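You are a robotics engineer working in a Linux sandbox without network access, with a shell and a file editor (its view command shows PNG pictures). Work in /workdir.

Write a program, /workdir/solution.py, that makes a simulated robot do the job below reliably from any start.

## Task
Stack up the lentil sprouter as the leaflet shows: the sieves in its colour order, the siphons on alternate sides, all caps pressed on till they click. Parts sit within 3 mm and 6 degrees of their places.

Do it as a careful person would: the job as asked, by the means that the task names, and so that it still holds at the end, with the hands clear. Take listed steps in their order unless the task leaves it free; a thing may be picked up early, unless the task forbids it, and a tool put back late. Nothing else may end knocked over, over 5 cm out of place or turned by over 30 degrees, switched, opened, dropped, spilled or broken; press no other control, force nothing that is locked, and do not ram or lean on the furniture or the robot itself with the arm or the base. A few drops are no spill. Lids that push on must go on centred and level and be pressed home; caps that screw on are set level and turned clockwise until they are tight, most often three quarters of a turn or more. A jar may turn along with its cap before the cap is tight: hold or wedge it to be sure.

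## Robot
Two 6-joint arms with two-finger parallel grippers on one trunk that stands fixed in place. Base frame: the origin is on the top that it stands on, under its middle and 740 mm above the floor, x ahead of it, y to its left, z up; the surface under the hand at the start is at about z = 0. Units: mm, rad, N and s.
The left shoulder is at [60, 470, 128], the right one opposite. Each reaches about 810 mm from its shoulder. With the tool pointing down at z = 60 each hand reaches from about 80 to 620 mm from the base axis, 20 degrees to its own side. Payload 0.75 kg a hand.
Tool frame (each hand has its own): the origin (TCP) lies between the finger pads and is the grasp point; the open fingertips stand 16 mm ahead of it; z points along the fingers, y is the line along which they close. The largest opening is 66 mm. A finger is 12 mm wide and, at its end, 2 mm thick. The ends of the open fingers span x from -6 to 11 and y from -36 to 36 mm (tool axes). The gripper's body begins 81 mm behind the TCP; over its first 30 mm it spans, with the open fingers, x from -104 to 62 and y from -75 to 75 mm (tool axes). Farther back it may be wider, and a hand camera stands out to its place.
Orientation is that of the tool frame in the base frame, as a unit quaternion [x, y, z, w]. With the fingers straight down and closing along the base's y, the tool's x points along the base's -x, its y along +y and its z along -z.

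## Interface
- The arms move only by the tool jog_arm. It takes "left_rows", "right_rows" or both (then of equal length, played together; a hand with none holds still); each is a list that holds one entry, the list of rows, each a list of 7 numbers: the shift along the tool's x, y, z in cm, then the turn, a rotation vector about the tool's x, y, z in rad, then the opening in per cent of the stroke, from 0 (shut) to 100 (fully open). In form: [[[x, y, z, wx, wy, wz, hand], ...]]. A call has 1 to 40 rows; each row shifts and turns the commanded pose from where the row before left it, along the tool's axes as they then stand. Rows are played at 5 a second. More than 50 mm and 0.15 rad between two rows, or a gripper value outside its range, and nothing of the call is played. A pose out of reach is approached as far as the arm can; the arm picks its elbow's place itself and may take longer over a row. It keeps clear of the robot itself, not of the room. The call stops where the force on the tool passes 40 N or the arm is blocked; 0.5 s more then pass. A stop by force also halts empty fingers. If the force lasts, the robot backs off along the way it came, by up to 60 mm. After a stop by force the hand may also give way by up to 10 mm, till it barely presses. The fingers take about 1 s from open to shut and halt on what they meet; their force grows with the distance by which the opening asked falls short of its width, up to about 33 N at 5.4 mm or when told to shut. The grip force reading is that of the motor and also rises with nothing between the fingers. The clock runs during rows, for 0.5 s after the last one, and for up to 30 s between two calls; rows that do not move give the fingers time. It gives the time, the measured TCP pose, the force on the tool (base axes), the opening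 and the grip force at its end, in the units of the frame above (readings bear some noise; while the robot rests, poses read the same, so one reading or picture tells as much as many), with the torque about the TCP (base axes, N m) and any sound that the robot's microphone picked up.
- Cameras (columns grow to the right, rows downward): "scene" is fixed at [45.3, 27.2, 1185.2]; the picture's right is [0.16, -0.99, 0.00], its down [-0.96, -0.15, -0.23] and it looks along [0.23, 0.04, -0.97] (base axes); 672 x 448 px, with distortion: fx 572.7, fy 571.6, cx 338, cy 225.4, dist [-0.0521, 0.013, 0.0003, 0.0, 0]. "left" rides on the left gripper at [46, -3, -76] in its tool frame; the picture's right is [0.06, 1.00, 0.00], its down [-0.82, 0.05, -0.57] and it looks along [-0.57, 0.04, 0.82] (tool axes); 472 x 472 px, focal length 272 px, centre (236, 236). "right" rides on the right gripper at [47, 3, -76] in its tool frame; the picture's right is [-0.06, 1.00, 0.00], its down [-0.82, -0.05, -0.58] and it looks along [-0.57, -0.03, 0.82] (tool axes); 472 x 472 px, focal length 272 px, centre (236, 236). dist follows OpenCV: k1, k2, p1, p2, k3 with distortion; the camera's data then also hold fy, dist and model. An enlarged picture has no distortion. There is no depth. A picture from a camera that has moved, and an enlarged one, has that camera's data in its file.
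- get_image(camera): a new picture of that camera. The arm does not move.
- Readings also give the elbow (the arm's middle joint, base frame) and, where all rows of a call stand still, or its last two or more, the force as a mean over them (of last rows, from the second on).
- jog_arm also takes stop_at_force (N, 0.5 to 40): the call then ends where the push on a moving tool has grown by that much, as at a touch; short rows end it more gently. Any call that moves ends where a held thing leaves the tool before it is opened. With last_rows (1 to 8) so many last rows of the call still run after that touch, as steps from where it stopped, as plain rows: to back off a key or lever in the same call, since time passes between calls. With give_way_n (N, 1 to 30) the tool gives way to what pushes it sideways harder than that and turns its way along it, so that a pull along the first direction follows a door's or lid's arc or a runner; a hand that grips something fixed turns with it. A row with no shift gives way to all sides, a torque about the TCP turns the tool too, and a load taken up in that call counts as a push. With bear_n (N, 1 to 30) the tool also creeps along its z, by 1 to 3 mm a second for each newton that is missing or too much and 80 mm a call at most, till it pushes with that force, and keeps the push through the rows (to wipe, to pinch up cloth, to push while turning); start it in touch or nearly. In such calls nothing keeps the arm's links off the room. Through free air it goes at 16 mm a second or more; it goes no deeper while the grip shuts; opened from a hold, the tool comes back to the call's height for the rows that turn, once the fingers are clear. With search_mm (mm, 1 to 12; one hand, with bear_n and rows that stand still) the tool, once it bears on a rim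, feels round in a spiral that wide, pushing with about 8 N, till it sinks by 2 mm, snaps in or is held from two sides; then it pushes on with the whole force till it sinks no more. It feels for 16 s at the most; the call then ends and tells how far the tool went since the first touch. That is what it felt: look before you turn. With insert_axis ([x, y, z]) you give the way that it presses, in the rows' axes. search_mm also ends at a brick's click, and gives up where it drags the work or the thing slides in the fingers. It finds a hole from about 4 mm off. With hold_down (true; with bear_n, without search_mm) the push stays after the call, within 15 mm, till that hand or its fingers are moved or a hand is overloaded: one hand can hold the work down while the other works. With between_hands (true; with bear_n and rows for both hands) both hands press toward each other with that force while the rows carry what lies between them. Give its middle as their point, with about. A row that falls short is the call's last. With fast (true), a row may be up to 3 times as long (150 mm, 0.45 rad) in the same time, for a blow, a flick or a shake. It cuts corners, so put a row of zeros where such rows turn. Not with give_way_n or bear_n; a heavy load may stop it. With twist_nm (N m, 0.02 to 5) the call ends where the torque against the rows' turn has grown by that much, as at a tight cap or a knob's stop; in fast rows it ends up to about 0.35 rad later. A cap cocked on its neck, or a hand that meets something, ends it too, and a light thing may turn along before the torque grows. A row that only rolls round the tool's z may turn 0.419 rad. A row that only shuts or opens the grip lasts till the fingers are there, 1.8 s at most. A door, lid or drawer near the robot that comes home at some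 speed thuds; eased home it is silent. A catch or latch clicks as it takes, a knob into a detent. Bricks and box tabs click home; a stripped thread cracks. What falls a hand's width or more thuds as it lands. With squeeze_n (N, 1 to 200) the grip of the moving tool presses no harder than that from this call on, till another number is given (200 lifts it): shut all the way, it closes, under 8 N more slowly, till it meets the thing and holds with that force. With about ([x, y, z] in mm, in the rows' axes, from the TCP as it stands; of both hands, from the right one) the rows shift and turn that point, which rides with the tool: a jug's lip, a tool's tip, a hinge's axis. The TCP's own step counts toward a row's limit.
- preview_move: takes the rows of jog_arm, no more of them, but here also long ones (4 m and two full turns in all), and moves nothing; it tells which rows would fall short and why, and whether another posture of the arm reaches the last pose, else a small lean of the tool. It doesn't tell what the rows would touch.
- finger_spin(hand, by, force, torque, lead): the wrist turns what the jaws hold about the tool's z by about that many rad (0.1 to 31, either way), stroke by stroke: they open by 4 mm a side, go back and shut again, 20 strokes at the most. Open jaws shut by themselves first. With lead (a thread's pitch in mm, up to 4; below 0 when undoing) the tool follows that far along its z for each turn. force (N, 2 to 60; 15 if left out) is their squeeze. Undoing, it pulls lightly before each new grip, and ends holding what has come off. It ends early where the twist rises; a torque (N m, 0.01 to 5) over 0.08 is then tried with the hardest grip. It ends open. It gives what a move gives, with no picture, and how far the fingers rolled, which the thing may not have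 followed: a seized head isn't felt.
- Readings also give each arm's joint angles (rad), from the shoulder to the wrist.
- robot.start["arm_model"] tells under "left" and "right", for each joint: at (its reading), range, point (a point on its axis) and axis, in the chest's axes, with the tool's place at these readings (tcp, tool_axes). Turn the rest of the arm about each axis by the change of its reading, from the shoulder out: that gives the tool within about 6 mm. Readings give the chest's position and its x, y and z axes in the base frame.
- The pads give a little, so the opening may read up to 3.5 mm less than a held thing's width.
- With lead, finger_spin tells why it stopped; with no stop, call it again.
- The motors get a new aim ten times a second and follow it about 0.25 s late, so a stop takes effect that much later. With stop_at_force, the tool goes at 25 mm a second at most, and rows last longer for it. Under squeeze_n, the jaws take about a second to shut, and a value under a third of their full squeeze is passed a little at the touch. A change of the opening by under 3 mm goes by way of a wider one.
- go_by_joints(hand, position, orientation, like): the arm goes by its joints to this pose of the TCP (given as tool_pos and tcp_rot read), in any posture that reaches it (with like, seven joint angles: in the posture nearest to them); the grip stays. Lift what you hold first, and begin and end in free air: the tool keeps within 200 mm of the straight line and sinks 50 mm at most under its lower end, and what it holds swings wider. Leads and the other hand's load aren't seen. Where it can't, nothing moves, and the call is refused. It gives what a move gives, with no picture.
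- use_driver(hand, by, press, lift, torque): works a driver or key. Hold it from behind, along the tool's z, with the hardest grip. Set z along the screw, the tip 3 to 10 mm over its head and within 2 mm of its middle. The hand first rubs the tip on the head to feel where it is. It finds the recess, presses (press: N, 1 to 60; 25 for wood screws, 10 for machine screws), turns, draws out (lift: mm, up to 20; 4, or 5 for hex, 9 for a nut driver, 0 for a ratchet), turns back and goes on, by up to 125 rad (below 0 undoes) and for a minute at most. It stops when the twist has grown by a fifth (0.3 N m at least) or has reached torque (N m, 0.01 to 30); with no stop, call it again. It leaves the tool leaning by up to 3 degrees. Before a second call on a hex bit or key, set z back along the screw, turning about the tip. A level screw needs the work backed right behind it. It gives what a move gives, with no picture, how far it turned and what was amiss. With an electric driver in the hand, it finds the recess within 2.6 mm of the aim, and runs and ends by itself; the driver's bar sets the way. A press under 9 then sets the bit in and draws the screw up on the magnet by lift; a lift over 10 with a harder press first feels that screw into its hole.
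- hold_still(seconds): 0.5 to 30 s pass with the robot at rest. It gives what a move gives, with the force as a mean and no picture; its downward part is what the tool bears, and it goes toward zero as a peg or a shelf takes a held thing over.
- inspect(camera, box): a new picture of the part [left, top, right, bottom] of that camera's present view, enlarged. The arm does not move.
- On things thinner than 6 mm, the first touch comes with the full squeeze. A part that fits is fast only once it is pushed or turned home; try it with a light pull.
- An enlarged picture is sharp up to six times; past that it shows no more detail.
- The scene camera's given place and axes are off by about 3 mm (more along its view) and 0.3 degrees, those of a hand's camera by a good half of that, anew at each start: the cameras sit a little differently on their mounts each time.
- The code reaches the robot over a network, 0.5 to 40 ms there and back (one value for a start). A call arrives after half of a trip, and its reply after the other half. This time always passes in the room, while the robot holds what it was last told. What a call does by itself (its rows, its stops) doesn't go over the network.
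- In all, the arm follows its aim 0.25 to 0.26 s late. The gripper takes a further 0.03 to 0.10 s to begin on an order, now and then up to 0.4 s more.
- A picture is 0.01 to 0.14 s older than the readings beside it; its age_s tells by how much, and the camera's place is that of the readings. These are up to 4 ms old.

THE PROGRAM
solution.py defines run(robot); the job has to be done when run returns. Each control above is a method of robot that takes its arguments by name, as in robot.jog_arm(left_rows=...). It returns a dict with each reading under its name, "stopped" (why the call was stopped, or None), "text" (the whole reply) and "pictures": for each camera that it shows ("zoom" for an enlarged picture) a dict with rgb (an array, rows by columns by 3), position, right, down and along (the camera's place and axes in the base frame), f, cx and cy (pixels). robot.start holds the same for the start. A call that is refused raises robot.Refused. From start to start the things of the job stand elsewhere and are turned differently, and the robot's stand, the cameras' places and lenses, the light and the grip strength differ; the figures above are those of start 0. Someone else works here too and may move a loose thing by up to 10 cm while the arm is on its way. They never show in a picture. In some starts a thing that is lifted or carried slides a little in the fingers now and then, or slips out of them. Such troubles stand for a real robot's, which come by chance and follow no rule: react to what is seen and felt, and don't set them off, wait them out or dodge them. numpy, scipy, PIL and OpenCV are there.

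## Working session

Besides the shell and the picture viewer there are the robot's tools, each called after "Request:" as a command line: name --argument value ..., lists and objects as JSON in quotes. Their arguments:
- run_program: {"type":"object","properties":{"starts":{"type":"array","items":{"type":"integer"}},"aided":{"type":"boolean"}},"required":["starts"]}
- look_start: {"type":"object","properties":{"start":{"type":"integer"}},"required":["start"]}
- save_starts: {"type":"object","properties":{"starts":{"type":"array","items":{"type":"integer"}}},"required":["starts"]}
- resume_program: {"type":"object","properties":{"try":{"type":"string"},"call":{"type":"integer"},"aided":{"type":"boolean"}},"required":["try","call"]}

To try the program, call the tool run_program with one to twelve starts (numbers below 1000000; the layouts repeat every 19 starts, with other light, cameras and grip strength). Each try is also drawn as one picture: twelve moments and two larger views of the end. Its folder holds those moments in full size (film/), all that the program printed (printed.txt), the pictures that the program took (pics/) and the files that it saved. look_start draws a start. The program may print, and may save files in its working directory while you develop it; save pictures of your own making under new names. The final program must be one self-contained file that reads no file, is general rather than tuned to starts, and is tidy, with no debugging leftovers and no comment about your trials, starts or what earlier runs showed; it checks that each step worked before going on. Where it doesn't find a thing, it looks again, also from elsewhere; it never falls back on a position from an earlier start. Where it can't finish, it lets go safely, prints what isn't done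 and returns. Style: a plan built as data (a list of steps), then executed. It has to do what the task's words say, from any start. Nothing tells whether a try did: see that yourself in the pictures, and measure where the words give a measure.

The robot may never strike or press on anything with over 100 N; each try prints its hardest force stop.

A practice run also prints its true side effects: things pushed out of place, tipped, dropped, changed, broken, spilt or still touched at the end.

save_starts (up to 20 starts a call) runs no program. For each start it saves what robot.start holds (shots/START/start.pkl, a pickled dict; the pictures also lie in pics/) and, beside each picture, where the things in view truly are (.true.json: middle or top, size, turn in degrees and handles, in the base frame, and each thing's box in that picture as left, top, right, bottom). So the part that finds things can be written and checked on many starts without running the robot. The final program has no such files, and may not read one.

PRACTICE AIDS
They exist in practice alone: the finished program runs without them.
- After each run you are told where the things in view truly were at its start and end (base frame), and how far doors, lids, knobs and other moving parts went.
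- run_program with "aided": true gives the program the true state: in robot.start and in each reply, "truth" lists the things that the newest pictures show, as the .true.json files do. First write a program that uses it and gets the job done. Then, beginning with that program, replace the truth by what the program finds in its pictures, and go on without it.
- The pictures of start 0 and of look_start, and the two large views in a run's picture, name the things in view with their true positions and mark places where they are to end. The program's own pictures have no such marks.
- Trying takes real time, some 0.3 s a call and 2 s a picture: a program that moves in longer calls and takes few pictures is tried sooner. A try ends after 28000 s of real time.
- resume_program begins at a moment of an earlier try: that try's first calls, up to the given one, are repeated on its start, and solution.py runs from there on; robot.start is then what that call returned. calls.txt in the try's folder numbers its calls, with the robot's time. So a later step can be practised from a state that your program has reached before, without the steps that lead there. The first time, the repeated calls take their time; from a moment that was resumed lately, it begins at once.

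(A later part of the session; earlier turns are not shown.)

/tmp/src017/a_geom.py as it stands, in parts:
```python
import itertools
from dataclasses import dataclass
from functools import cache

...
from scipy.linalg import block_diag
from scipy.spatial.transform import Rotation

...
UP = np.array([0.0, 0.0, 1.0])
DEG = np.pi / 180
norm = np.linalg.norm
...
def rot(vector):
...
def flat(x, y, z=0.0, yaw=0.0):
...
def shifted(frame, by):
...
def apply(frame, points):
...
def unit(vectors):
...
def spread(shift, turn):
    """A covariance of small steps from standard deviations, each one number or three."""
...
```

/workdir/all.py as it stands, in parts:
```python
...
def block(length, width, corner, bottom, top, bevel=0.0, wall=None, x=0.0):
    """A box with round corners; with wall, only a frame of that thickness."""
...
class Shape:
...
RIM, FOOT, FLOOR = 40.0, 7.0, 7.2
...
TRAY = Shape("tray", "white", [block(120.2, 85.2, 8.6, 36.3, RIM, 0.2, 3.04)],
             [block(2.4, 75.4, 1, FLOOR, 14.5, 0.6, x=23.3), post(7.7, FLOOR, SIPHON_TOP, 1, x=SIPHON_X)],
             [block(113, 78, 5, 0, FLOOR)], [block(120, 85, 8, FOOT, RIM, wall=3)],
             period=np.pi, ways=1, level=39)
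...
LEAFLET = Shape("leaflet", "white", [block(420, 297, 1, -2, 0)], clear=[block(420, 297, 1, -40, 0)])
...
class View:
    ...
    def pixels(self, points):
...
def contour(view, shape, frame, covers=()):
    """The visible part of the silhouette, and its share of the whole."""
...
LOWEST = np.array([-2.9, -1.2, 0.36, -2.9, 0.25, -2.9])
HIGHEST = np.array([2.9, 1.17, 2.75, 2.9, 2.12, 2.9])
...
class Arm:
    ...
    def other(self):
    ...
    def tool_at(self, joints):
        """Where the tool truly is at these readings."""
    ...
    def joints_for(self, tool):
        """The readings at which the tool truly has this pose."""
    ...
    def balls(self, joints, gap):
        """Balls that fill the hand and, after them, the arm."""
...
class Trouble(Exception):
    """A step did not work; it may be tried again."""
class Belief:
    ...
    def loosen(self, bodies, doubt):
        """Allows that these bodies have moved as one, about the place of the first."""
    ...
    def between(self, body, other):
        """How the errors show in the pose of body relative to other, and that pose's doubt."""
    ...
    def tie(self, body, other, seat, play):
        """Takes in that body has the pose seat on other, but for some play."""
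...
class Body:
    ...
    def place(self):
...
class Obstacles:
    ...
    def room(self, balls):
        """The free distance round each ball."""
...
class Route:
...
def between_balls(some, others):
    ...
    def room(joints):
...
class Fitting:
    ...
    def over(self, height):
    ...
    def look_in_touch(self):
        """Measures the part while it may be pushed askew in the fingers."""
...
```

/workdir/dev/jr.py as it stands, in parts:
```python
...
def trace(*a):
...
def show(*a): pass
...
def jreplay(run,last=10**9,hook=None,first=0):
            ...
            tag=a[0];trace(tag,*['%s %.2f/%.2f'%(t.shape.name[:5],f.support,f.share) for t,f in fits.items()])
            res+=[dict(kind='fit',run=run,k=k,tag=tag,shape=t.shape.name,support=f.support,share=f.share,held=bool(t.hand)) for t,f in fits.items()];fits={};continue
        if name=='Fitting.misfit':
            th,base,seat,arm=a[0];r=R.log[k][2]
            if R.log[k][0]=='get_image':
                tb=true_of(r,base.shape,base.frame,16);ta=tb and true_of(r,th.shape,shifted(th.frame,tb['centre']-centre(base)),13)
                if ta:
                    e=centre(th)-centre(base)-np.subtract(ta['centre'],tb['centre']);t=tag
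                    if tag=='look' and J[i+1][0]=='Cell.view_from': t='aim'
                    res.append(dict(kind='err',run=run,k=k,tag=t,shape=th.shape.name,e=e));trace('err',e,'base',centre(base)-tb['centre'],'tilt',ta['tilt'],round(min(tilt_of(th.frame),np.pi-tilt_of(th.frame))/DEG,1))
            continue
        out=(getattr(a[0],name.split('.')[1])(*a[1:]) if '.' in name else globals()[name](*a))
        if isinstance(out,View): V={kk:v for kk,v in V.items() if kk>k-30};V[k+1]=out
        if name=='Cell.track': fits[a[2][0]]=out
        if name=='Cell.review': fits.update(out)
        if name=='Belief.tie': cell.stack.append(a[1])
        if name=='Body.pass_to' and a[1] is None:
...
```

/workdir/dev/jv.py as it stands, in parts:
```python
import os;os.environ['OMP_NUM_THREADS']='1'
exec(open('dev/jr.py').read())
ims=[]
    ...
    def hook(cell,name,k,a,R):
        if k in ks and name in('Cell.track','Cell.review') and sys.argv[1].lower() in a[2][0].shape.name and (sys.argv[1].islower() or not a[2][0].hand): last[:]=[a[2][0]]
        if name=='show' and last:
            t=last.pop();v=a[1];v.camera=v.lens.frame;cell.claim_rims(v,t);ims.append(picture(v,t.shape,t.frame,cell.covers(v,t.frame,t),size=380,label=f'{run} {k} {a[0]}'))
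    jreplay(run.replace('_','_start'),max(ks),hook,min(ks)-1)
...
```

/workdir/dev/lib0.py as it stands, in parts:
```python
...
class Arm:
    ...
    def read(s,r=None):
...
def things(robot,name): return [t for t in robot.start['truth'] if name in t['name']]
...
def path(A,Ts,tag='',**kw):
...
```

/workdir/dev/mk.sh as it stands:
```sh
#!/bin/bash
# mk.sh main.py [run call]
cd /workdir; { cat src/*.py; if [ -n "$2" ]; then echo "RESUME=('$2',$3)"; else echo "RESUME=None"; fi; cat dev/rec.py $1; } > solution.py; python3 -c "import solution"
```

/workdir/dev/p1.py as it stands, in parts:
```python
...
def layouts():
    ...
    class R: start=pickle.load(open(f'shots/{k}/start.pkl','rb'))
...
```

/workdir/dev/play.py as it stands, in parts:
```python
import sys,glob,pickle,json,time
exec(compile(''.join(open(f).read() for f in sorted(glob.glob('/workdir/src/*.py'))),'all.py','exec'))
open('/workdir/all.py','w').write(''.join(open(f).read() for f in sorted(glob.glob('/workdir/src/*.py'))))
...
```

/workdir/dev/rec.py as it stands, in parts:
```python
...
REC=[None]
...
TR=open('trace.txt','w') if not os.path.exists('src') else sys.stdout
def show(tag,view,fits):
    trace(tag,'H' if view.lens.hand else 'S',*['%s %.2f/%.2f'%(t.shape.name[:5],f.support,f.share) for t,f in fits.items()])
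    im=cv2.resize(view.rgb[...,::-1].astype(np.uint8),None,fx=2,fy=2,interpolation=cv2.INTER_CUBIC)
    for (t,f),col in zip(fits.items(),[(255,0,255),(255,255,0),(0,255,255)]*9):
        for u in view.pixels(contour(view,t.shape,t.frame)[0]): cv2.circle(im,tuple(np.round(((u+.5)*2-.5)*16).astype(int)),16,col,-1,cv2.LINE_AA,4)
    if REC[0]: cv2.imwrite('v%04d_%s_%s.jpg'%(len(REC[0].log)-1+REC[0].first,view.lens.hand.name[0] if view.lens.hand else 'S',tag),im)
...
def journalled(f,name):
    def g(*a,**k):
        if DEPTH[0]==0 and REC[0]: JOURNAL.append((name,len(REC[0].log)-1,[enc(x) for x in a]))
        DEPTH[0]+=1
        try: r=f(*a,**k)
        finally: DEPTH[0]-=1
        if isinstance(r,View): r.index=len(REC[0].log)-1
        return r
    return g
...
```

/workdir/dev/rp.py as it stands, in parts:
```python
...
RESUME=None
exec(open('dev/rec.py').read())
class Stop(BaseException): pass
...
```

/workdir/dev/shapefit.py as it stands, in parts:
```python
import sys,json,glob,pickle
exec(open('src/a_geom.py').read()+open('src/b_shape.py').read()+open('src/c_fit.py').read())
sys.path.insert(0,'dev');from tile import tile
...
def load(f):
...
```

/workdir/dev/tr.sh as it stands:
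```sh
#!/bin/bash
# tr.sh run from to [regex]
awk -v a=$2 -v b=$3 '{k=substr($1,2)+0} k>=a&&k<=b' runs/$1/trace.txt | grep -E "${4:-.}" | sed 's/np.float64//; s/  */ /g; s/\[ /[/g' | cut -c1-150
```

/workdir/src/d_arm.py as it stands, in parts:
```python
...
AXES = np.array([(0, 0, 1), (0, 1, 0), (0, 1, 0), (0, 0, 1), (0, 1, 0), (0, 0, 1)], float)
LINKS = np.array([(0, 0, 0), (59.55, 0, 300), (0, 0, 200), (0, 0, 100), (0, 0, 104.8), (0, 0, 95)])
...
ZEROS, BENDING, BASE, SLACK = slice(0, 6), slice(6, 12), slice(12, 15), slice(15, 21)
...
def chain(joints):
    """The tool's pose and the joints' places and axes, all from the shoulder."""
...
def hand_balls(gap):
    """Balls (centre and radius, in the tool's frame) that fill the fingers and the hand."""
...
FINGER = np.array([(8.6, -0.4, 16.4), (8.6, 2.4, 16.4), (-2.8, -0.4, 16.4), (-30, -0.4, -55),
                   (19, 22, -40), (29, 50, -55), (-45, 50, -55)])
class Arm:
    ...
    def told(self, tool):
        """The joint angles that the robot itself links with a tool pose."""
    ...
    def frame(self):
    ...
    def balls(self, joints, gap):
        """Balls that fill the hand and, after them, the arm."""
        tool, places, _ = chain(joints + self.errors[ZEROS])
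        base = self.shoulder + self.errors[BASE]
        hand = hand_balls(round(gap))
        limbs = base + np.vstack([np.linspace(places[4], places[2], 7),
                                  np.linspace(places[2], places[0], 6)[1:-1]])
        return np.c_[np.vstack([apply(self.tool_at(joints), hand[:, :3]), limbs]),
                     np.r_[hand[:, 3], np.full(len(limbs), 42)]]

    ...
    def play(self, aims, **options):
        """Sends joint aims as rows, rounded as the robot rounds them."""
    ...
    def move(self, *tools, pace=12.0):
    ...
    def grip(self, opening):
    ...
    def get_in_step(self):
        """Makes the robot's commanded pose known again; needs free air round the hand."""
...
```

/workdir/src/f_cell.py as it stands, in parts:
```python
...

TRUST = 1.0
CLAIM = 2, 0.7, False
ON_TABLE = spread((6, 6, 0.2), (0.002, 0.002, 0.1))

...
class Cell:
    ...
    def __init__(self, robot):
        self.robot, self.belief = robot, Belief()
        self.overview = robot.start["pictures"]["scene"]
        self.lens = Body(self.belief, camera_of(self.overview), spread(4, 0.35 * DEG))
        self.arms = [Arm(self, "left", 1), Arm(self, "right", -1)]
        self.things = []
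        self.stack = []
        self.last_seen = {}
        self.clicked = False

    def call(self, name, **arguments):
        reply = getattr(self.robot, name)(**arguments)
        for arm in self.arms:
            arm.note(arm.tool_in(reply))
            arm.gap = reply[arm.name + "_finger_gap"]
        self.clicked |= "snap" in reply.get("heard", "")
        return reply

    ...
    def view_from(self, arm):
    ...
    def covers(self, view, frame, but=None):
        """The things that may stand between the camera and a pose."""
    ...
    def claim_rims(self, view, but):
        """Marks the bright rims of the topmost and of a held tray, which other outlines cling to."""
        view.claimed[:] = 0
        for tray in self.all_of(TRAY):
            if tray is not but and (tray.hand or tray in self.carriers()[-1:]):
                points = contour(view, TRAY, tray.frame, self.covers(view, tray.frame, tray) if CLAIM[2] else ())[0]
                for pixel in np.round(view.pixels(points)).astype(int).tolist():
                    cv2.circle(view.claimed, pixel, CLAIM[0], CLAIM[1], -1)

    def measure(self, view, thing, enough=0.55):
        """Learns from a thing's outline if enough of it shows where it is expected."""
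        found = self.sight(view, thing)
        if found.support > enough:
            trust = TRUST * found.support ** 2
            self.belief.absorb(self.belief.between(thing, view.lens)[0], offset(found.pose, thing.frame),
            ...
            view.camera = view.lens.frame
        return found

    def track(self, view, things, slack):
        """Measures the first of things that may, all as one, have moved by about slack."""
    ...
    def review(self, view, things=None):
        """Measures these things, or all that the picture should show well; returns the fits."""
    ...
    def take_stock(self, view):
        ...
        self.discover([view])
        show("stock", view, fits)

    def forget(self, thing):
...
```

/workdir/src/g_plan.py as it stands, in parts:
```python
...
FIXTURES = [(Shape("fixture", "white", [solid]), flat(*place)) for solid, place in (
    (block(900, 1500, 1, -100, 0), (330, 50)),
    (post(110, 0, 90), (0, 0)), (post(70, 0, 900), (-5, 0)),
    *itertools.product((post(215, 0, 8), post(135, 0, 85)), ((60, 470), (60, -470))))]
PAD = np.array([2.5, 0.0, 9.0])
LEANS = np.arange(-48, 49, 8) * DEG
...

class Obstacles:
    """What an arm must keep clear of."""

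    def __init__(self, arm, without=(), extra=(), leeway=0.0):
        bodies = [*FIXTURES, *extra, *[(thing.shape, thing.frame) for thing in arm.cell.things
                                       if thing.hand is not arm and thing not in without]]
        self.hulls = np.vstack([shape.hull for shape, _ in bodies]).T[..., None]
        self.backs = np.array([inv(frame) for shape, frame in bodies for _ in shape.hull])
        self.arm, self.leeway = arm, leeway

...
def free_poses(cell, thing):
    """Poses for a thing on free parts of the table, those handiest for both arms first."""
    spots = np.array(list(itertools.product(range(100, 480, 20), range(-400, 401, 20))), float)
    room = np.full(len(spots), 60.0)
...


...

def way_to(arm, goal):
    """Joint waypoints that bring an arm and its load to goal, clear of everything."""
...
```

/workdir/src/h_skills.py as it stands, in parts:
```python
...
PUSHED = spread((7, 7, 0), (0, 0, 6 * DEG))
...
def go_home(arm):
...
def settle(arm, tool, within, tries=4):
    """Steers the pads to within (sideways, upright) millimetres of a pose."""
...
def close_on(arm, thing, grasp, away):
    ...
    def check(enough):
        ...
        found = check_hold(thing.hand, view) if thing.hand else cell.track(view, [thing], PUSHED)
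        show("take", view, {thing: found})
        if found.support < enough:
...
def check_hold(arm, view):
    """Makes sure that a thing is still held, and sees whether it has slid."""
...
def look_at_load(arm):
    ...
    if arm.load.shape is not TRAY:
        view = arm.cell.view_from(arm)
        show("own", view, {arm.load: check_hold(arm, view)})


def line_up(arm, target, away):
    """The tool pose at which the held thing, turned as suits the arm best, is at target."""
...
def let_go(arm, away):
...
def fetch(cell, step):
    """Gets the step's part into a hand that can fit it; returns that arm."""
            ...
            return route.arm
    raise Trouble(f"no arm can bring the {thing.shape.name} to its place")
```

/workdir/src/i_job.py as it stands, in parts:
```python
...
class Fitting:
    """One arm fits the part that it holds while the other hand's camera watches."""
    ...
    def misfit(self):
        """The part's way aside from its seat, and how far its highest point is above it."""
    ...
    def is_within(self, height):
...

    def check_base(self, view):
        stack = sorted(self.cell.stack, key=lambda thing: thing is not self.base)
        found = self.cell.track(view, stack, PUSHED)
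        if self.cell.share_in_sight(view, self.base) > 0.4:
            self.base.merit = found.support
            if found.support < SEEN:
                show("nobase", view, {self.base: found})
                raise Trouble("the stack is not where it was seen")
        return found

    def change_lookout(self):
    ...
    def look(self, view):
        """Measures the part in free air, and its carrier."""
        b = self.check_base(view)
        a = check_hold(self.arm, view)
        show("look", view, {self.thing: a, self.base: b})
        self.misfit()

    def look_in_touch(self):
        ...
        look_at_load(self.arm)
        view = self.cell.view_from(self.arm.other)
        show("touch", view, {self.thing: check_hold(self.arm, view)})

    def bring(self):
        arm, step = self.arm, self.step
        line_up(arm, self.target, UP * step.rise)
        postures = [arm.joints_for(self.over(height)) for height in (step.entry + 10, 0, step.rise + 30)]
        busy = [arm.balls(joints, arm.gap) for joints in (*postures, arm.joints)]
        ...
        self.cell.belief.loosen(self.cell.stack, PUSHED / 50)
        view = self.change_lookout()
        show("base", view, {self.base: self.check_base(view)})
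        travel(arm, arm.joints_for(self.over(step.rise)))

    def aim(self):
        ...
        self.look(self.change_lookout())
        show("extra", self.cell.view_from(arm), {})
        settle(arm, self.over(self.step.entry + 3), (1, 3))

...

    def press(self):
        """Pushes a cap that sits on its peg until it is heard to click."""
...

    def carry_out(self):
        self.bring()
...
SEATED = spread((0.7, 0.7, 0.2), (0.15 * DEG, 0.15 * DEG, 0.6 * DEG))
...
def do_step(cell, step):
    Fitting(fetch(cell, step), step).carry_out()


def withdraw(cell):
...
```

```bash
cd /workdir; python3 - <<'E'
import sys;sys.path.insert(0,'dev');from ed import *
# walls
sub('src/g_plan.py','''PAD = np.array([2.5''','''WALL = Shape("wall", "white", [block(2000, 2000, 1, 0, 2000)])
PAD = np.array([2.5''')
sub('src/g_plan.py','''class Obstacles:''','''def walls(cell):
    """The table stands in a corner; its walls may begin just beyond the outermost things."""
    far, left = np.max([(740, 610), *[thing.place[:2] + thing.shape.girth + 60 for thing in cell.things
                                      if thing.shape is not LEAFLET]], axis=0)
    return [(WALL, flat(far + 1000, 0)), (WALL, flat(0, left + 1000)), (WALL, flat(0, -1680))]


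class Obstacles:''')
sub('src/g_plan.py','''        bodies = [*FIXTURES, *extra, *[(thing.shape, thing.frame) for thing in arm.cell.things
                                       if thing.hand is not arm and thing not in without]]
''','''        bodies = [*FIXTURES, *walls(arm.cell), *extra]
        bodies += [(thing.shape, thing.frame) for thing in arm.cell.things
                   if thing.hand is not arm and thing not in without]
''')
sub('src/g_plan.py','range(100, 480, 20)','range(120, 480, 20)')
sub('src/d_arm.py','''        tool, places, _ = chain(joints + self.errors[ZEROS])
        base = self.shoulder + self.errors[BASE]
        hand = hand_balls(round(gap))
        limbs = base + np.vstack([np.linspace(places[4], places[2], 7),
                                  np.linspace(places[2], places[0], 6)[1:-1]])
''','''        places, hand = chain(joints + self.errors[ZEROS])[1], hand_balls(round(gap))
        upper_arm = rot(UP * joints[0]) @ rot(AXES[1] * joints[1]) @ UP * LINKS[1, 2]
        limbs = self.shoulder + self.errors[BASE] + np.vstack([
            np.linspace(places[4], places[2], 7), np.linspace(upper_arm, 0, 5, endpoint=False)])
''')
# show lines free of side effects
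sub('src/f_cell.py','show("stock", view, fits)','show("stock", view)')
sub('src/h_skills.py','show("take", view, {thing: found})','show("take", view)')
sub('src/h_skills.py','''        view = arm.cell.view_from(arm)
        show("own", view, {arm.load: check_hold(arm, view)})
''','''        check_hold(arm, arm.cell.view_from(arm))
        show("own")
''')
sub('src/f_cell.py','show("stock", view)','show("stock")')
sub('src/h_skills.py','show("take", view)','show("take")')
sub('src/i_job.py','show("nobase", view, {self.base: found})','show("nobase")')
sub('src/i_job.py','''        b = self.check_base(view)
        a = check_hold(self.arm, view)
        show("look", view, {self.thing: a, self.base: b})
        self.misfit()
''','''        self.check_base(view, PUSHED / 16)
        check_hold(self.arm, view)
        show("look")
        trace("", self.misfit()[1])
''')
sub('src/i_job.py','''        view = self.cell.view_from(self.arm.other)
        show("touch", view, {self.thing: check_hold(self.arm, view)})
''','''        check_hold(self.arm, self.cell.view_from(self.arm.other))
        show("touch")
''')
sub('src/i_job.py','''        view = self.change_lookout()
        show("base", view, {self.base: self.check_base(view)})
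''','''        self.check_base(self.change_lookout(), PUSHED)
        show("base")
''')
sub('src/i_job.py','''        show("extra", self.cell.view_from(arm), {})
''','')
sub('src/i_job.py','''    def check_base(self, view):
        stack = sorted(self.cell.stack, key=lambda thing: thing is not self.base)
        found = self.cell.track(view, stack, PUSHED)
''','''    def check_base(self, view, slack):
        stack = sorted(self.cell.stack, key=lambda thing: thing is not self.base)
        found = self.cell.track(view, stack, slack)
''')
sub('src/i_job.py','''                raise Trouble("the stack is not where it was seen")
        return found
''','''                raise Trouble("the stack is not where it was seen")
''')
between('src/i_job.py','    def press(self):','    def carry_out(self):','''    def press(self, force):
        """Bears straight down with that force, then eases off."""
        arm = self.arm
        reply = arm.play([arm.told(arm.aim)] * 10, bear_n=force, insert_axis=(-arm.frame[2, :3]).tolist())
        trace("press", force, reply.get("heard"), reply[arm.name + "_force"])
        arm.get_in_step()
        arm.move(arm.frame)

    def press_with_fingertips(self):
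        """Pushes on the top of a cap that stands on its peg, until it is heard to click."""
        arm, top = self.arm, self.thing.shape.skin[:, 2].max()
        tip = (PAD[0] - np.clip(20 * arm.frame[2, 0], -4, 4), 0, FINGER[0, 2])
        ready = shifted(arm.frame, apply(self.target, UP * (top + 3)) - apply(arm.frame, tip))
        clear = arm.frame
        arm.grip(0)
        for force in (12, 20, 28):
            if not self.cell.clicked:
                settle(arm, ready, (1, 2))
                self.press(force)
                arm.move(shifted(arm.frame, UP * 10))
        arm.move(clear)

    def check_seat(self):
        """Makes sure that the part, free of the fingers, sits in its seat."""
        cell, thing = self.cell, self.thing
        cell.belief.loosen([thing], spread((1.5, 1.5, 2), 2 * DEG))
        cell.review(cell.view_from(self.arm.other), [thing])
        show("end")
        if not self.is_within(FOOT / 2):
            raise Trouble(f"the {thing.shape.name} does not sit level in its place")

    def release(self):
        """Presses the part home if it is a cap, and lets go of it."""
        cell = self.cell
        if self.step.clicks and not cell.clicked:
            self.press(14)
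        let_go(self.arm, UP * (self.step.entry + 25))
        if self.step.clicks and not cell.clicked:
            self.press_with_fingertips()
        if not (self.step.clicks and cell.clicked):
            self.check_seat()
        cell.belief.loosen(cell.stack, PUSHED / 25)
        cell.belief.tie(self.thing, self.base, self.step.seat, SEATED)
        self.thing.merit = 1.0
        cell.stack.append(self.thing)

''')
sub('src/f_cell.py','''        self.clicked |= "snap" in reply.get("heard", "")
''','''        for sound in re.findall("snap|pop", reply.get("heard", "")):
            self.clicked = sound == "snap"
''')
sub('src/a_geom.py','import itertools\n','import itertools\nimport re\n')
sub('src/f_cell.py','''TRUST = 1.0
CLAIM = 2, 0.7, False
''','')
sub('src/f_cell.py','''                points = contour(view, TRAY, tray.frame, self.covers(view, tray.frame, tray) if CLAIM[2] else ())[0]
                for pixel in np.round(view.pixels(points)).astype(int).tolist():
                    cv2.circle(view.claimed, pixel, CLAIM[0], CLAIM[1], -1)
''','''                for pixel in np.round(view.pixels(contour(view, TRAY, tray.frame)[0])).astype(int):
                    cv2.circle(view.claimed, pixel.tolist(), 2, 0.7, -1)
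''')
sub('src/f_cell.py','TRUST * found.support ** 2','found.support ** 2')
E
python3 - <<'E'
import pickle,glob,collections
C=collections.Counter()
for d in sorted(glob.glob('/workdir/runs/01*')):
    try: log=pickle.load(open(d+'/log.pkl','rb'))
    except Exception: continue
    for k,(n,kw,r) in enumerate(log):
        if r.get('heard'):
            C[n,repr(r['heard'])]+=1
            if r['heard']!='snap': print(d[-12:],k,n,r['heard'],[x for x in kw if 'rows' not in x])
print(C)
E
```

```text
Traceback (most recent call last):
  File "<stdin>", line 6, in <module>
ValueError: too many values to unpack (expected 3)
```

```bash
cd /workdir; python3 - <<'E'
import pickle,glob,collections
C=collections.Counter()
for d in sorted(glob.glob('/workdir/runs/01*')):
    try: log=pickle.load(open(d+'/log.pkl','rb'));[0 for n,kw,r in log]
    except Exception: continue
    for k,(n,kw,r) in enumerate(log):
        if r.get('heard'):
            C[n,repr(r['heard'])]+=1
            if r['heard']!='snap': print(d[-12:],k,n,r['heard'],[x for x in kw if 'rows' not in x])
print(C)
E
```

```text
/019_start41 110 go_by_joints pop ['hand', 'position', 'orientation']
Counter({('jog_arm', "'snap'"): 99, ('go_by_joints', "'pop'"): 1})
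```

```bash
cd /workdir; python3 dev/lg.py 019_41 102 114 left | cut -c1-260;  dev/tr.sh 019_start41 98 150 "press|misfit|TROUBLE|STEP|REPLY"
```

```text
102 jog 5 [ 0.5   0.15 -0.81  0.02  0.03  0.  ] {} pos [392.2, 31.1, 81.0] F [7.4, -7.2, 0.8] gap 13.8 
103 jog 5 [ 0.04 -0.29 -0.68  0.01  0.01  0.01] {} pos [392.9, 32.8, 80.2] F [10.3, -11.4, 0.0] gap 13.8 
104 jog 9 [-1.37  0.16  3.76 -0.03 -0.03 -0.01] {} pos [393.7, 31.4, 66.0] F [0.9, -1.9, 6.7] gap 13.8 
105 get_image {'camera': 'left'}
106 get_image {'camera': 'right'}
107 jog 10 [0. 0. 0. 0. 0. 0.] {'bear_n': 14} pos [393.8, 30.5, 64.9] F [0.5, -2.0, 16.6] gap 13.8 
108 jog 10 [0. 0. 0. 0. 0. 0.] {'bear_n': 22} pos [394.0, 28.6, 61.2] F [-3.8, 4.4, 20.9] gap 13.7 
109 jog 10 [0. 0. 0. 0. 0. 0.] {'bear_n': 30} pos [394.3, 26.7, 57.6] F [-7.7, 10.0, 30.8] gap 13.3 
110 go_   {'hand': 'left'} pos [394.4, 26.4, 58.4] F [-4.6, 4.4, -1.7] gap 13.3 {'heard': 'pop'}
111 jog 5 [0. 0. 0. 0. 0. 0.] {} pos [394.3, 26.5, 58.5] F [3.4, -3.6, 1.5] gap 13.3 {'heard': 'snap'}
112 jog 3 [0. 0. 0. 0. 0. 0.] {} pos [395.1, 26.9, 58.7] F [3.4, -4.1, 0.3] gap 21.5 
113 jog 6 [ 2.05 -0.21 -4.9   0.01  0.02  0.01] {} pos [394.4, 26.7, 96.0] F [0.2, 0.2, -5.9] gap 21.5 
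114 jog 22 [-17.15  22.47 -27.36  -0.22  -0.2    1.61] {} pos [320.6, 471.1, 300.7] F [8.1, -1.4, 4.3] gap 21.5 
[100] misfit [0.49 0.55 20.45 0.54 0.35 -0.16] 20.5 err [-0.56 -1.54 -1.22] tilt 1
[103] misfit [-0.11 0.62 14.97 0.12 -0.03 -0.06] 15.0 err [-0.22 -1.4 -0.7 ] tilt 1
[104] misfit [0.58 -1. 0.78 -0.22 0.01 0.05] 0.8 err [-0.53 -0.96 -0.9 ] tilt 1
[106] misfit [2.42 -0.85 0.71 0.2 -0.05 -0.02] 0.7 err [1.31 -0.89 -0.97] tilt 1
[107] press 14 None [0.5, -2.0, 16.6]
[107] misfit [0.35 -2.09 -0.67 -0.18 -0.09 -0.03] -0.6 err [0.24 -2.06 -1.35] tilt 0
[108] press 22 None [-3.8, 4.4, 20.9]
[108] misfit [0.59 -4.43 -4.34 -1.11 -0.49 -0.08] -4.2 err [0.42 -4.25 -5.02] tilt 0
[109] press 30 None [-7.7, 10.0, 30.8]
[109] misfit [0.99 -6.66 -7.91 -1.77 -0.97 -0.11] -7.7 err [0.74 -6.38 -8.6 ] tilt 0
[110] REPLY pop None
[111] REPLY snap None
[113] STEP tray 2 221.1 63
[126] misfit [0.61 -0.11 26.15 -0.25 -0.63 0.34] 26.8 err [0.31 -0.98 -0.85] tilt 0
[129] misfit [-0.67 0.02 13.33 -0.36 0.62 -0.2 ] 14.1 err [0.48 -0.79 -0.67] tilt 1
[134] misfit [1.15 -0.31 12.19 0.13 -0.09 -0.03] 12.4 err [0.05 -0.3 -0.81] tilt 0
[135] misfit [0.29 0.61 2.94 0.44 -0.1 -0.05] 3.5 err [0.18 0.52 -1.06] tilt 1
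[137] misfit [-0.2 0.54 -0.86 -0.04 0.11 -0.24] -0.7 err [-0.23 0.61 -0.86] tilt 0
[140] misfit [-0.25 0.81 -0.37 0.26 0.46 -0.55] 0.2 err [-0.17 0.78 -0.37] tilt 0
[141] STEP orange sieve 276.0 68
```

```bash
cd /workdir; python3 - <<'E'
import sys;sys.path.insert(0,'dev');from ed import *
sub('dev/rec.py','''def show(tag,view,fits):
''','''SEENFITS=[None,{}]
def show(tag):
    view,fits=SEENFITS
''')
sub('dev/rec.py','''        if isinstance(r,View): r.index=len(REC[0].log)-1
''','''        if isinstance(r,View): r.index=len(REC[0].log)-1;SEENFITS[:]=r,{}
        if name=='Cell.review': SEENFITS[1].update(r)
''')
sub('dev/jv.py',"last[:]=[a[2][0]]","last[:]=[(a[2][0],a[1])]")
sub('dev/jv.py',"t=last.pop();v=a[1];","t,v=last.pop();")
sub('dev/jr.py',"if tag=='look' and J[i+1][0]=='Cell.view_from': t='aim'","if tag=='look' and R.log[k-1][0]!='get_image': t='aim'")
E
cat > dev/final.py <<'E'
import glob,re
s=''.join(open(f).read() for f in sorted(glob.glob('/workdir/src/*.py')))
s=re.sub(r'^ *(trace|show)\(.*\n','',s,flags=re.M).rstrip()+'\n'
s=s.replace('        reply = arm.play([arm.told','        arm.play([arm.told')
open('/workdir/solution.py','w').write(s)
print(len(s.splitlines()),'lines; long:',[(i+1,len(l)) for i,l in enumerate(s.splitlines()) if len(l)>110])
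E
python3 dev/final.py; python3 -c "import solution"; python3 -m pyflakes solution.py 2>&1 | head -3; rm -f v03*.jpg
export OMP_NUM_THREADS=1; (python3 dev/mock.py "range(0,19,2)" > /tmp/m0.txt 2>&1 &) ; python3 dev/mock.py "range(1,19,2)" > /tmp/m1.txt 2>&1; sleep 30; cat /tmp/m0.txt /tmp/m1.txt | sed -E 's/-?[0-9]+:[0-9.]+ -?[0-9]+:[0-9.]+; ?//g' | cut -c1-420
```

```text
1937 lines; long: [(432, 114)]
python3.13: No module named pyflakes
Still running in the background as job /tmp/bash_jobs.1000/78b3c71b0875 (pid 7284).
```

```bash
cd /workdir; cat /tmp/m0.txt /tmp/m1.txt | sed -E 's/-?[0-9]+:[0-9.]+ -?[0-9]+:[0-9.]+; ?//g' | cut -c1-420
```

```text
0 54 trinf relay6 grL1 siL1 trR2 orL1 siL1 trR2 blL1 siL2 trL1 yeL1 siL1 trL2 ('TROUBLE', Trouble('there is no clear way for the left arm')) trL1 puL1 siL3 liR7 HO 0.9 1.1 right -8 -16 [230.  50. 460.] veL3 
2 52 trR1 grL1 siR2 trR1 orL2 siR2 trR1 blL2 siR3 trR1 yeL3 siR3 trR2 puL3 siL5 liR4 HO 0.6 2.1 right -8 -32 [230.  50. 460.] veinf relay6 
4 47 trR2 grL1 siL2 trR2 orL1 siL1 trR2 blL1 siL2 trR3 yeL1 trR3 puL3 liR5 HO 0.8 1.2 right -8 -16 [230.   0. 460.] 
6 59 trR2 grL1 siL1 trR2 orL1 siL1 trR3 blL1 siL2 trR3 yeL1 siL2 trL2 puL1 siL2 liinf relay7 HO 1.1 1.2 right -16 -16 [230.   0. 460.] veL3 
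8 44 trR2 grL1 siL1 trR2 orL1 siL1 trR2 blL2 siL1 trR4 yeL1 trL2 puL1 liR5 HO 1.0 1.2 right -16 -16 [230.   0. 460.] 
10 44 trR2 grL1 siL2 trL2 orL1 siL1 trR4 blL1 siL1 trR4 yeL1 trR3 puL3 liR5 HO 0.6 1.2 right 0 -16 [230.   0. 460.] 
12 53 trR2 grL1 siL2 trR2 orL1 siL1 trR2 blL2 siL2 trR3 yeL1 siL2 trL1 puL1 siL3 liR6 HO 0.6 1.2 right -8 -16 [230.   0. 460.] veL3 
14 56 trR1 grL1 siR2 trR1 orL2 siL3 trR1 blL2 siL3 trR2 yeL3 siR10 relay5 trR2 puL3 siL5 liR3 HO 0.4 2.1 right -8 -32 [230.  50. 460.] veinf relay4 
16 54 trR1 grL1 siL2 trR1 orL2 siL3 trR1 blL2 siL3 trR1 yeL2 siinf relay6 trR3 puL2 siL4 liR4 HO 0.6 2.0 right -8 -24 [230.  50. 460.] veL7 
18 41 trR1 grL2 siL2 trR1 orL2 siL3 trR1 blL2 siL3 trR2 yeL2 trR2 puL3 liR4 HO 0.5 2.0 right -8 -32 [230.  50. 460.] 
1 29 trR1 grL1 siL2 trR2 orL1 siL1 trR1 
  FAILED blue sieve: [('route', 'blue sieve', array([472.7 , 489.12,   0.01]), np.float64(0.9029707146448036), ('left', (2, np.float64(0.13962634015954636)))), ('lookouts', [(-60, np.float64(3.6)), (15, np.float64(1.8))]), ('TROUBLE', Trouble('there is no clear way for the right arm')), ('TROUBLE', Trouble('there is no clear way for the right arm')), ('TROUBLE', Trouble('there is no clear way for the right arm')), ('
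3 40 trR2 grL1 siL2 trR2 orL1 siL1 trR2 blL1 siL2 trR3 yeL2 trL2 puL2 liR5 HO 0.7 1.2 right -8 -16 [230.   0. 460.] 
5 55 trR1 grL1 siR2 trR1 orL2 siR2 trR2 blL2 siL3 trR1 yeL3 siR9 relay5 trR2 puL3 siL5 liR5 HO 0.6 2.1 right -8 -32 [230.  50. 460.] veinf relay4 
7 45 trR1 grL1 siR2 trR1 orL2 siL2 trR1 blL2 siL3 trR3 yeL3 trR2 puL3 liR3 HO 0.6 2.1 right -8 -32 [230.  50. 460.] 
9 49 trR1 grL1 siL2 trR1 orL1 siL1 trL2 blL1 siL3 trR2 yeL2 trR2 puL2 liR5 HO 0.6 1.3 right -8 -16 [230.   0. 460.] 
11 56 trR2 grL1 siL2 trR1 orL2 siL3 trR1 blL2 siL3 trR1 yeL2 siinf relay5 trR2 puL3 siL5 liR3 HO 1.6 2.0 right -24 -32 [230.   0. 460.] veL9 relay6 
13 54 trR1 grL1 siL2 trR1 orL2 siL2 trR1 blL1 siL3 trR1 yeL2 siL5 trR3 puL2 siL4 liR5 HO 0.7 1.8 right -8 -24 [230.  50. 460.] veL6 
15 190 trR2 grL1 siL1 trR2 orL1 siL1 trR3 blL1 siL2 trR2 yeL1 siL3 trL3 puL2 siL3 liR5 HO 1.9 1.2 right -24 -16 [230.   0. 460.] 
  FAILED vent cap: [('route', 'vent cap', array([ 89.6 , 359.44,  -0.02]), inf, None), ('TROUBLE', Trouble('no arm can bring the vent cap to its place')), ('route', 'vent cap', array([ 89.6 , 359.44,  -0.02]), inf, None), ('TROUBLE', Trouble('no arm can bring the vent cap to its place')), ('route', 'vent cap', array([ 89.6 , 359.44,  -0.02]), inf, None), ('TROUBLE', Trouble('no arm can bring the vent cap to its place
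17 42 trR1 grL1 siL2 trR1 orR1 siL2 trR1 blL2 siL3 trR2 yeL3 trR2 puL3 liinf relay6 HO 0.6 2.0 right -8 -32 [230.  50. 460.] 
```

```bash
cd /workdir; cat > /tmp/w.py <<'E'
import sys
src=open('dev/mock.py').read()
pre,post=src.split('L=layouts()')
exec(pre)
_w=way_to
def way_to(arm,goal):
    try: return _w(arm,goal)
    except Trouble:
        ob=Obstacles(arm);fence=arm.other.balls(arm.other.joints,arm.other.gap)
        print(arm.name,arm.joints,goal,arm.frame[:3,3],arm.tool_at(goal)[:3,3],'other',arm.other.joints,arm.other.frame[:3,3])
        for j in np.linspace(arm.joints,goal,9):
            b=arm.balls(j,arm.gap);r=ob.room(b);print(r.min().round(),r.argmin(),b[r.argmin()],between_balls(b,fence).round())
        sys.exit()
exec('L=layouts()'+post)
E
export OMP_NUM_THREADS=1; python3 /tmp/w.py "[1]" & python3 /tmp/w.py "[0]" > /tmp/o; wait; cat /tmp/o;  grep -h "no clear" -B3 runs/019*/trace.txt | cut -c1-150
```

```text
[177] gap 10.6
[178] lookouts [(-45, np.float64(3.2)), (30, np.float64(2.9))]
[180] base H tray 0.94/1.00
[180] TROUBLE there is no clear way for the left arm
--
[360] gap 14.1
[361] lookouts [(-30, np.float64(4.0)), (60, np.float64(3.8))]
[363] base H tray 0.98/0.93
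[363] TROUBLE there is no clear way for the left arm
--
[404] gap 13.9
[405] lookouts [(-60, np.float64(3.7)), (30, np.float64(3.8))]
[407] base H tray 0.90/1.00
[407] TROUBLE there is no clear way for the right armTraceback (most recent call last):
Traceback (most recent call last):
  File "/tmp/w.py", line 14, in <module>
    exec('L=layouts()'+post)
         ~~~~~~~~~~~~~^~~~~
  File "/tmp/w.py", line 14, in <module>
    exec('L=layouts()'+post)
         ~~~~~~~~~~~~~^~~~~
TypeError: can only concatenate str (not "function") to str
TypeError: can only concatenate str (not "function") to str
```

```bash
cd /workdir; sed -i 's/pre,post=/pre_,post_=/; s/exec(pre)/exec(pre_)/; s/+post)/+post_)/' /tmp/w.py; export OMP_NUM_THREADS=1; python3 /tmp/w.py "[1]" & python3 /tmp/w.py "[0]" > /tmp/o; wait; cat /tmp/o
```

```text
right [ 1.48  0.53  0.87 -0.67  1.65  1.4 ] [ 0.72  0.15  1.63  0.79  0.98 -0.17] [230.72  25.04 250.02] [345.32 -65.26 218.96] other [-0.97  0.5   1.06  0.01  1.45 -0.1 ] [356.17  40.1  173.68]
33.0 40 [103.   -22.37 398.92  42.  ] 41.0
54.0 50 [  65.18 -442.7   181.38   42.  ] 8.0
56.0 50 [  67.04 -445.82  182.67   42.  ] -12.0
50.0 12 [286.5  -36.29 181.61   0.9 ] -24.0
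39.0 12 [296.08 -43.23 171.79   0.9 ] -16.0
34.0 12 [306.41 -48.81 167.89   0.9 ] -25.0
36.0 12 [319.87 -54.21 169.79   0.9 ] -19.0
46.0 12 [338.27 -61.44 176.66   0.9 ] 8.0
61.0 50 [  66.54 -464.43  187.68   42.  ] 34.0
left [-1.16  0.71  0.97 -0.17  1.08  0.43] [-0.83  0.24  1.31 -0.29  1.29  0.78] [ 278.83 -105.44  104.33] [350.52  73.16 232.86] other [0.84 0.09 1.2  0.37 1.32 0.59] [321.18 -72.37 350.65]
47.0 50 [ 75.45 434.32 174.39  42.  ] 34.0
45.0 34 [332.66 -37.92 228.11  34.  ] 20.0
39.0 27 [333.54 -24.45 210.89  19.  ] 12.0
26.0 25 [341.8  -16.93 203.77  19.  ] -2.0
22.0 9 [339.8   -7.6  184.45   5.83] 8.0
14.0 5 [342.5    7.72 183.89   2.77] 9.0
17.0 1 [345.39  26.4  188.89   0.9 ] 16.0
30.0 1 [349.74  49.95 203.02   0.9 ] 34.0
44.0 1 [352.23  73.53 216.27   0.9 ] 57.0
```

```bash
cd /workdir; python3 - <<'E'
import sys;sys.path.insert(0,'dev');from ed import *
between('src/g_plan.py','def way_to(arm, goal):',None,'''def detours(arm, goal):
    """Postures by way of which an arm might get to goal: drawn in, raised or strewn about."""
    vias = []
    for joints in (arm.joints, goal):
        tool = arm.tool_at(joints)
        inward = unit((arm.shoulder - tool[:3, 3]) * (1, 1, 0))
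        beside = [arm.joints_for(shifted(tool, inward * back + UP * up))
                  for back in (0, 50, 120, 220) for up in (0, 40, 100, 170, 240) if back or up]
        vias += [via for via in beside if abs(via - joints).max() < 2]
    strewn = np.random.default_rng(0).normal((0, -0.2, 0.1, 0, 0, 0), 0.3, (30, 6))
    return np.clip([*vias, *np.linspace(arm.joints, goal, 30) + strewn], LOWEST, HIGHEST)


def way_to(arm, goal):
    """Joint waypoints that bring an arm and its load to goal, clear of everything."""
    obstacles, fence = Obstacles(arm), arm.other.balls(arm.other.joints, arm.other.gap)
    load = apply(arm.load.local, arm.load.shape.skin) if arm.load else np.zeros((0, 3))

    def room(joints):
        balls = np.vstack([arm.balls(joints, max(arm.gap, arm.opening)),
                           np.c_[apply(arm.tool_at(joints), load), np.zeros(len(load))]])
        return min(obstacles.room(balls).min(), between_balls(balls, fence))

    def free(joints):
        return room(joints) > min(22 - 16 * obstacles.leeway,
                                  *[spare - 3 + 40 * abs(joints - end).max() for end, spare in ends])

    @cache
    def clear(a, b):
        count = int((abs(nodes[b] - nodes[a]) * (25, 25, 25, 12, 12, 7)).max()) + 2
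        return all(map(free, np.linspace(nodes[a], nodes[b], count)))

    ends = [(joints, room(joints)) for joints in (arm.joints, goal)]
    nodes = np.array([arm.joints, goal, *filter(free, detours(arm, goal))])
    lengths = norm((nodes[:, None] - nodes) * (2, 2, 2, 1, 1, 0.3), axis=2) + 0.2
    for _ in range(600):
        left, onward = dijkstra(lengths, indices=1, return_predecessors=True)
        if left[0] == np.inf:
            break
        way = [0]
        while way[-1] != 1 and clear(way[-1], onward[way[-1]]):
            way.append(onward[way[-1]])
        if way[-1] == 1:
            return list(nodes[way[1:]])
        lengths[onward[way[-1]], way[-1]] = np.inf
    arm.cell.allow_less_room()
    raise Trouble(f"there is no clear way for the {arm.name} arm")


''')
sub('src/a_geom.py','from scipy.spatial','from scipy.sparse.csgraph import dijkstra\nfrom scipy.spatial')
sub('src/g_plan.py','self.arm, self.leeway = arm, leeway','self.arm, self.leeway = arm, max(leeway, arm.cell.leeway)')
sub('src/g_plan.py','post(215, 0, 8)','post(200, 0, 8)')
sub('src/f_cell.py','''        self.clicked = False

''','''        self.clicked = False
        self.leeway = 0.0       # the share of the usual margins that moves may use up

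    def allow_less_room(self):
        self.leeway = min(self.leeway + 0.45, 0.9)

''')
sub('src/h_skills.py','''    raise Trouble(f"no arm can bring''','''    if cell.leeway > 0.5:
        cell.forget(thing)
    cell.allow_less_room()
    raise Trouble(f"no arm can bring''')
sub('src/i_job.py','''    Fitting(fetch(cell, step), step).carry_out()
''','''    Fitting(fetch(cell, step), step).carry_out()
    cell.leeway = 0.0
''')
sub('src/i_job.py','''        line_up(arm, self.target, UP * step.rise)
''','''        if arm.side * (arm.frame[1, 3] - self.base.place[1]) < -40:
            go_home(arm)
        line_up(arm, self.target, UP * step.rise)
''')
sub('src/i_job.py','for force in (12, 20, 28):','for force in (12, 18, 26):')
E
cat > dev/mockall.sh <<'E'
#!/bin/bash
cd /workdir; export OMP_NUM_THREADS=1; python3 dev/mock.py "$1[::2]" $2 > /tmp/m0.txt 2>&1 & python3 dev/mock.py "$1[1::2]" $2 > /tmp/m1.txt 2>&1; wait; cat /tmp/m0.txt /tmp/m1.txt | sed -E 's/-?[0-9]+:[0-9.]+ -?[0-9]+:[0-9.]+; ?//g; s/ [a-z]{2}[LR][0-4]\b//g; s/HO [^]]*\]//' | cut -c1-320
E
chmod +x dev/mockall.sh; dev/mockall.sh "[0,1,15,14]"
```

```text
0 58 trinf relay6 liR7  
15 61 liR5  veL5 
1 61  
14 67 siR10 relay5 siL5  veinf relay4 
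```

```bash
cd /workdir; cat dev/main.py > dev/main2.py; cat >> dev/main2.py <<'E'
_sink,_press=Fitting.sink,Fitting.press
def forced(s): return s.step.what in('siphon cap 2','siphon cap 5','vent cap')
def sink(s):
    if not forced(s): return _sink(s)
    s.arm.move(s.over(3),pace=3);s.look_in_touch();return s.is_within(6)
def press(s,f):
    if not(forced(s) and s.arm.load): _press(s,f)
Fitting.sink,Fitting.press=sink,press
E
dev/mk.sh dev/main2.py
```

```text
(no output)
```

Request:
run_program --starts '[57,62,63,68,69,70,71,72,73,75]' --aided true

```text
start 57: the program ran to its end; ended at 268 s after 127 calls; force stops 0; side effects: none; picture: runs/020_start57/film.png
truly, at the start (base frame, mm): 
truly, at the end (base frame, mm): drip pan middle [393.0, 70.0, 20.0], turned -90.0 degrees; sprouting tray middle [157.0, -35.0, 20.0], turned 40.0 degrees; green seed sieve middle [222.0, 66.0, 36.0], turned 112.0 degrees; sprouting tray middle [215.0, 81.0, 35.0], turned 112.0 degrees; orange seed sieve middle [385.0, 248.0, 9.0], turned -78.0 degrees; sprouting tray middle [323.0, -106.0, 20.0], turned -88.0 degrees; blue seed sieve middle [471.0, 518.0, 9.0], turned 102.0 degrees; sprouting tray middle [406.0, -303.0, 20.0], turned -117.0 degrees; yellow seed sieve middle [478.0, 208.0, 9.0], turned -81.0 degrees; sprouting tray middle [519.0, -109.0, 20.0], turned -104.0 degrees; purple seed sieve middle [391.0, 366.0, 9.0], turned -57.0 degrees; sprouter lid middle [641.0, -237.0, 15.0], turned -159.0 degrees; watering funnel middle [274.0, 31.0, 21.0], turned -92.0 degrees; siphon cap middle [207.0, 305.0, 9.0], turned 54.0 degrees; siphon cap middle [146.0, 61.0, 9.0], turned 2.0 degrees; siphon cap middle [159.0, 279.0, 9.0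], turned -175.0 degrees

start 62: the program ran to its end; ended at 237 s after 117 calls; force stops 0; side effects: none; picture: runs/020_start62/film.png
truly, at the start (base frame, mm): 
truly, at the end (base frame, mm):

start 63: the program ran to its end; ended at 315 s after 156 calls; force stops 0; side effects: none; picture: runs/020_start63/film.png
truly, at the start (base frame, mm): 
truly, at the end (base frame, mm): drip pan middle [393.0, 70.0, 20.0], turned -90.0 degrees; sprouting tray middle [154.0, -251.0, 20.0], turned -74.0 degrees; green seed sieve middle [196.0, 10.0, 16.0], turned -169.0 degrees; sprouting tray middle [282.0, -358.0, 20.0], turned -26.0 degrees; orange seed sieve middle [369.0, 233.0, 9.0], turned -92.0 degrees; sprouting tray middle [296.0, -105.0, 20.0], turned -56.0 degrees; sprouting tray middle [391.0, -252.0, 20.0], turned -103.0 degrees; yellow seed sieve middle [469.0, 243.0, 9.0], turned -99.0 degrees; sprouting tray middle [180.0, 7.0, 20.0], turned -169.0 degrees; purple seed sieve middle [337.0, 367.0, 9.0], turned -98.0 degrees; sprouter lid middle [607.0, -226.0, 15.0], turned 38.0 degrees; watering funnel middle [258.0, 55.0, 21.0], turned -102.0 degrees; siphon cap middle [320.0, 532.0, 9.0], turned 99.0 degrees; siphon cap middle [215.0, 99.0, 9.0], turned 61.0 degrees; siphon cap middle [170.0, 217.0, 9.0], turned -38.0 degrees; siphon cap middle [190.0, 176.0, 9.0], turned -145.0 degrees

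start 68: the program ran to its end; ended at 256 s after 119 calls; force stops 0; side effects: none; picture: runs/020_start68/film.png
truly, at the start (base frame, mm): 
truly, at the end (base frame, mm):

start 69: the program ran to its end; ended at 238 s after 111 calls; force stops 0; side effects: none; picture: runs/020_start69/film.png
truly, at the start (base frame, mm): 
truly, at the end (base frame, mm):

start 70: the program ran to its end; ended at 241 s after 119 calls; force stops 0; side effects: none; picture: runs/020_start70/film.png
truly, at the start (base frame, mm): 
truly, at the end (base frame, mm):

start 71: the program ran to its end; ended at 256 s after 127 calls; force stops 0; side effects: none; picture: runs/020_start71/film.png
truly, at the start (base frame, mm): 
truly, at the end (base frame, mm):

start 72: the program ran to its end; ended at 228 s after 115 calls; force stops 0; side effects: none; picture: runs/020_start72/film.png
truly, at the start (base frame, mm): 
truly, at the end (base frame, mm):

start 73: the program ran to its end; ended at 244 s after 112 calls; force stops 0; side effects: none; picture: runs/020_start73/film.png
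truly, at the start (base frame, mm): 
truly, at the end (base frame, mm): drip pan middle [393.0, -1.0, 20.0], turned -90.0 degrees; sprouting tray middle [105.0, -126.0, 20.0], turned -17.0 degrees; green seed sieve middle [185.0, -18.0, 42.0], turned 170.0 degrees; sprouting tray middle [236.0, -447.0, 20.0], turned -74.0 degrees; orange seed sieve middle [317.0, 109.0, 9.0], turned -91.0 degrees; sprouting tray middle [168.0, -16.0, 40.0], turned 170.0 degrees; blue seed sieve middle [311.0, 391.0, 9.0], turned -135.0 degrees; sprouting tray middle [432.0, -362.0, 20.0], turned -82.0 degrees; yellow seed sieve middle [478.0, 146.0, 9.0], turned -95.0 degrees; sprouting tray middle [518.0, -181.0, 20.0], turned -90.0 degrees; purple seed sieve middle [365.0, 256.0, 9.0], turned -65.0 degrees; sprouter lid middle [627.0, -298.0, 15.0], turned -70.0 degrees; watering funnel middle [236.0, 7.0, 21.0], turned -79.0 degrees; siphon cap middle [259.0, 260.0, 9.0], turned 12.0 degrees; siphon cap middle [517.0, 398.0, 9.0], turned -168.0 degrees; siphon cap middle [169.0, 335.0, 9.0], turned -139.0 degrees

start 75: the program ran to its end; ended at 257 s after 117 calls; force stops 0; side effects: none; picture: runs/020_start75/film.png
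truly, at the start (base frame, mm): drip pan middle [393.0, -1.0, 20.0], turned -90.0 degrees; sprouting tray middle [133.0, -72.0, 20.0], turned 145.0 degrees; green seed sieve middle [243.0, 392.0, 9.0], turned -4.0 degrees; sprouting tray middle [255.0, -294.0, 20.0], turned 155.0 degrees; orange seed sieve middle [279.0, 98.0, 9.0], turned -140.0 degrees; sprouting tray middle [398.0, -203.0, 20.0], turned -91.0 degrees; blue seed sieve middle [442.0, 484.0, 9.0], turned -92.0 degrees; sprouting tray middle [348.0, -458.0, 20.0], turned -159.0 degrees; yellow seed sieve middle [475.0, 138.0, 9.0], turned -86.0 degrees; sprouting tray middle [512.0, -231.0, 20.0], turned -100.0 degrees; purple seed sieve middle [335.0, 263.0, 9.0], turned -83.0 degrees; sprouter lid middle [631.0, -380.0, 15.0], turned 116.0 degrees; watering funnel middle [281.0, -72.0, 21.0], turned -96.0 degrees; siphon cap middle [109.0, 284.0, 9.0], turned -83.0 degrees; siphon cap middle [143.0, 49.0, 9.0], turned -3.0 degrees; siphon cap middle [179.0, 200.0, 9.0], turned -66.0 degrees
truly, at the end (base frame, mm): drip pan middle [393.0, -1.0, 20.0], turned -90.0 degrees; sprouting tray middle [154.0, -1.0, 20.0], turned -151.0 degrees; green seed sieve middle [168.0, 8.0, 16.0], turned 29.0 degrees; sprouting tray middle [255.0, -294.0, 20.0], turned 155.0 degrees; orange seed sieve middle [279.0, 98.0, 9.0], turned -140.0 degrees; sprouting tray middle [398.0, -203.0, 20.0], turned -91.0 degrees; blue seed sieve middle [442.0, 484.0, 9.0], turned -92.0 degrees; sprouting tray middle [348.0, -458.0, 20.0], turned -159.0 degrees; yellow seed sieve middle [475.0, 138.0, 9.0], turned -86.0 degrees; sprouting tray middle [512.0, -231.0, 20.0], turned -100.0 degrees; purple seed sieve middle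 [335.0, 263.0, 9.0], turned -83.0 degrees; sprouter lid middle [631.0, -380.0, 15.0], turned 116.0 degrees; watering funnel middle [281.0, -72.0, 21.0], turned -96.0 degrees; siphon cap middle [109.0, 284.0, 9.0], turned -83.0 degrees; siphon cap middle [142.0, 51.0, 9.0], turned -3.0 degrees; siphon cap middle [179.0, 200.0, 9.0], turned -66.0 degrees
```

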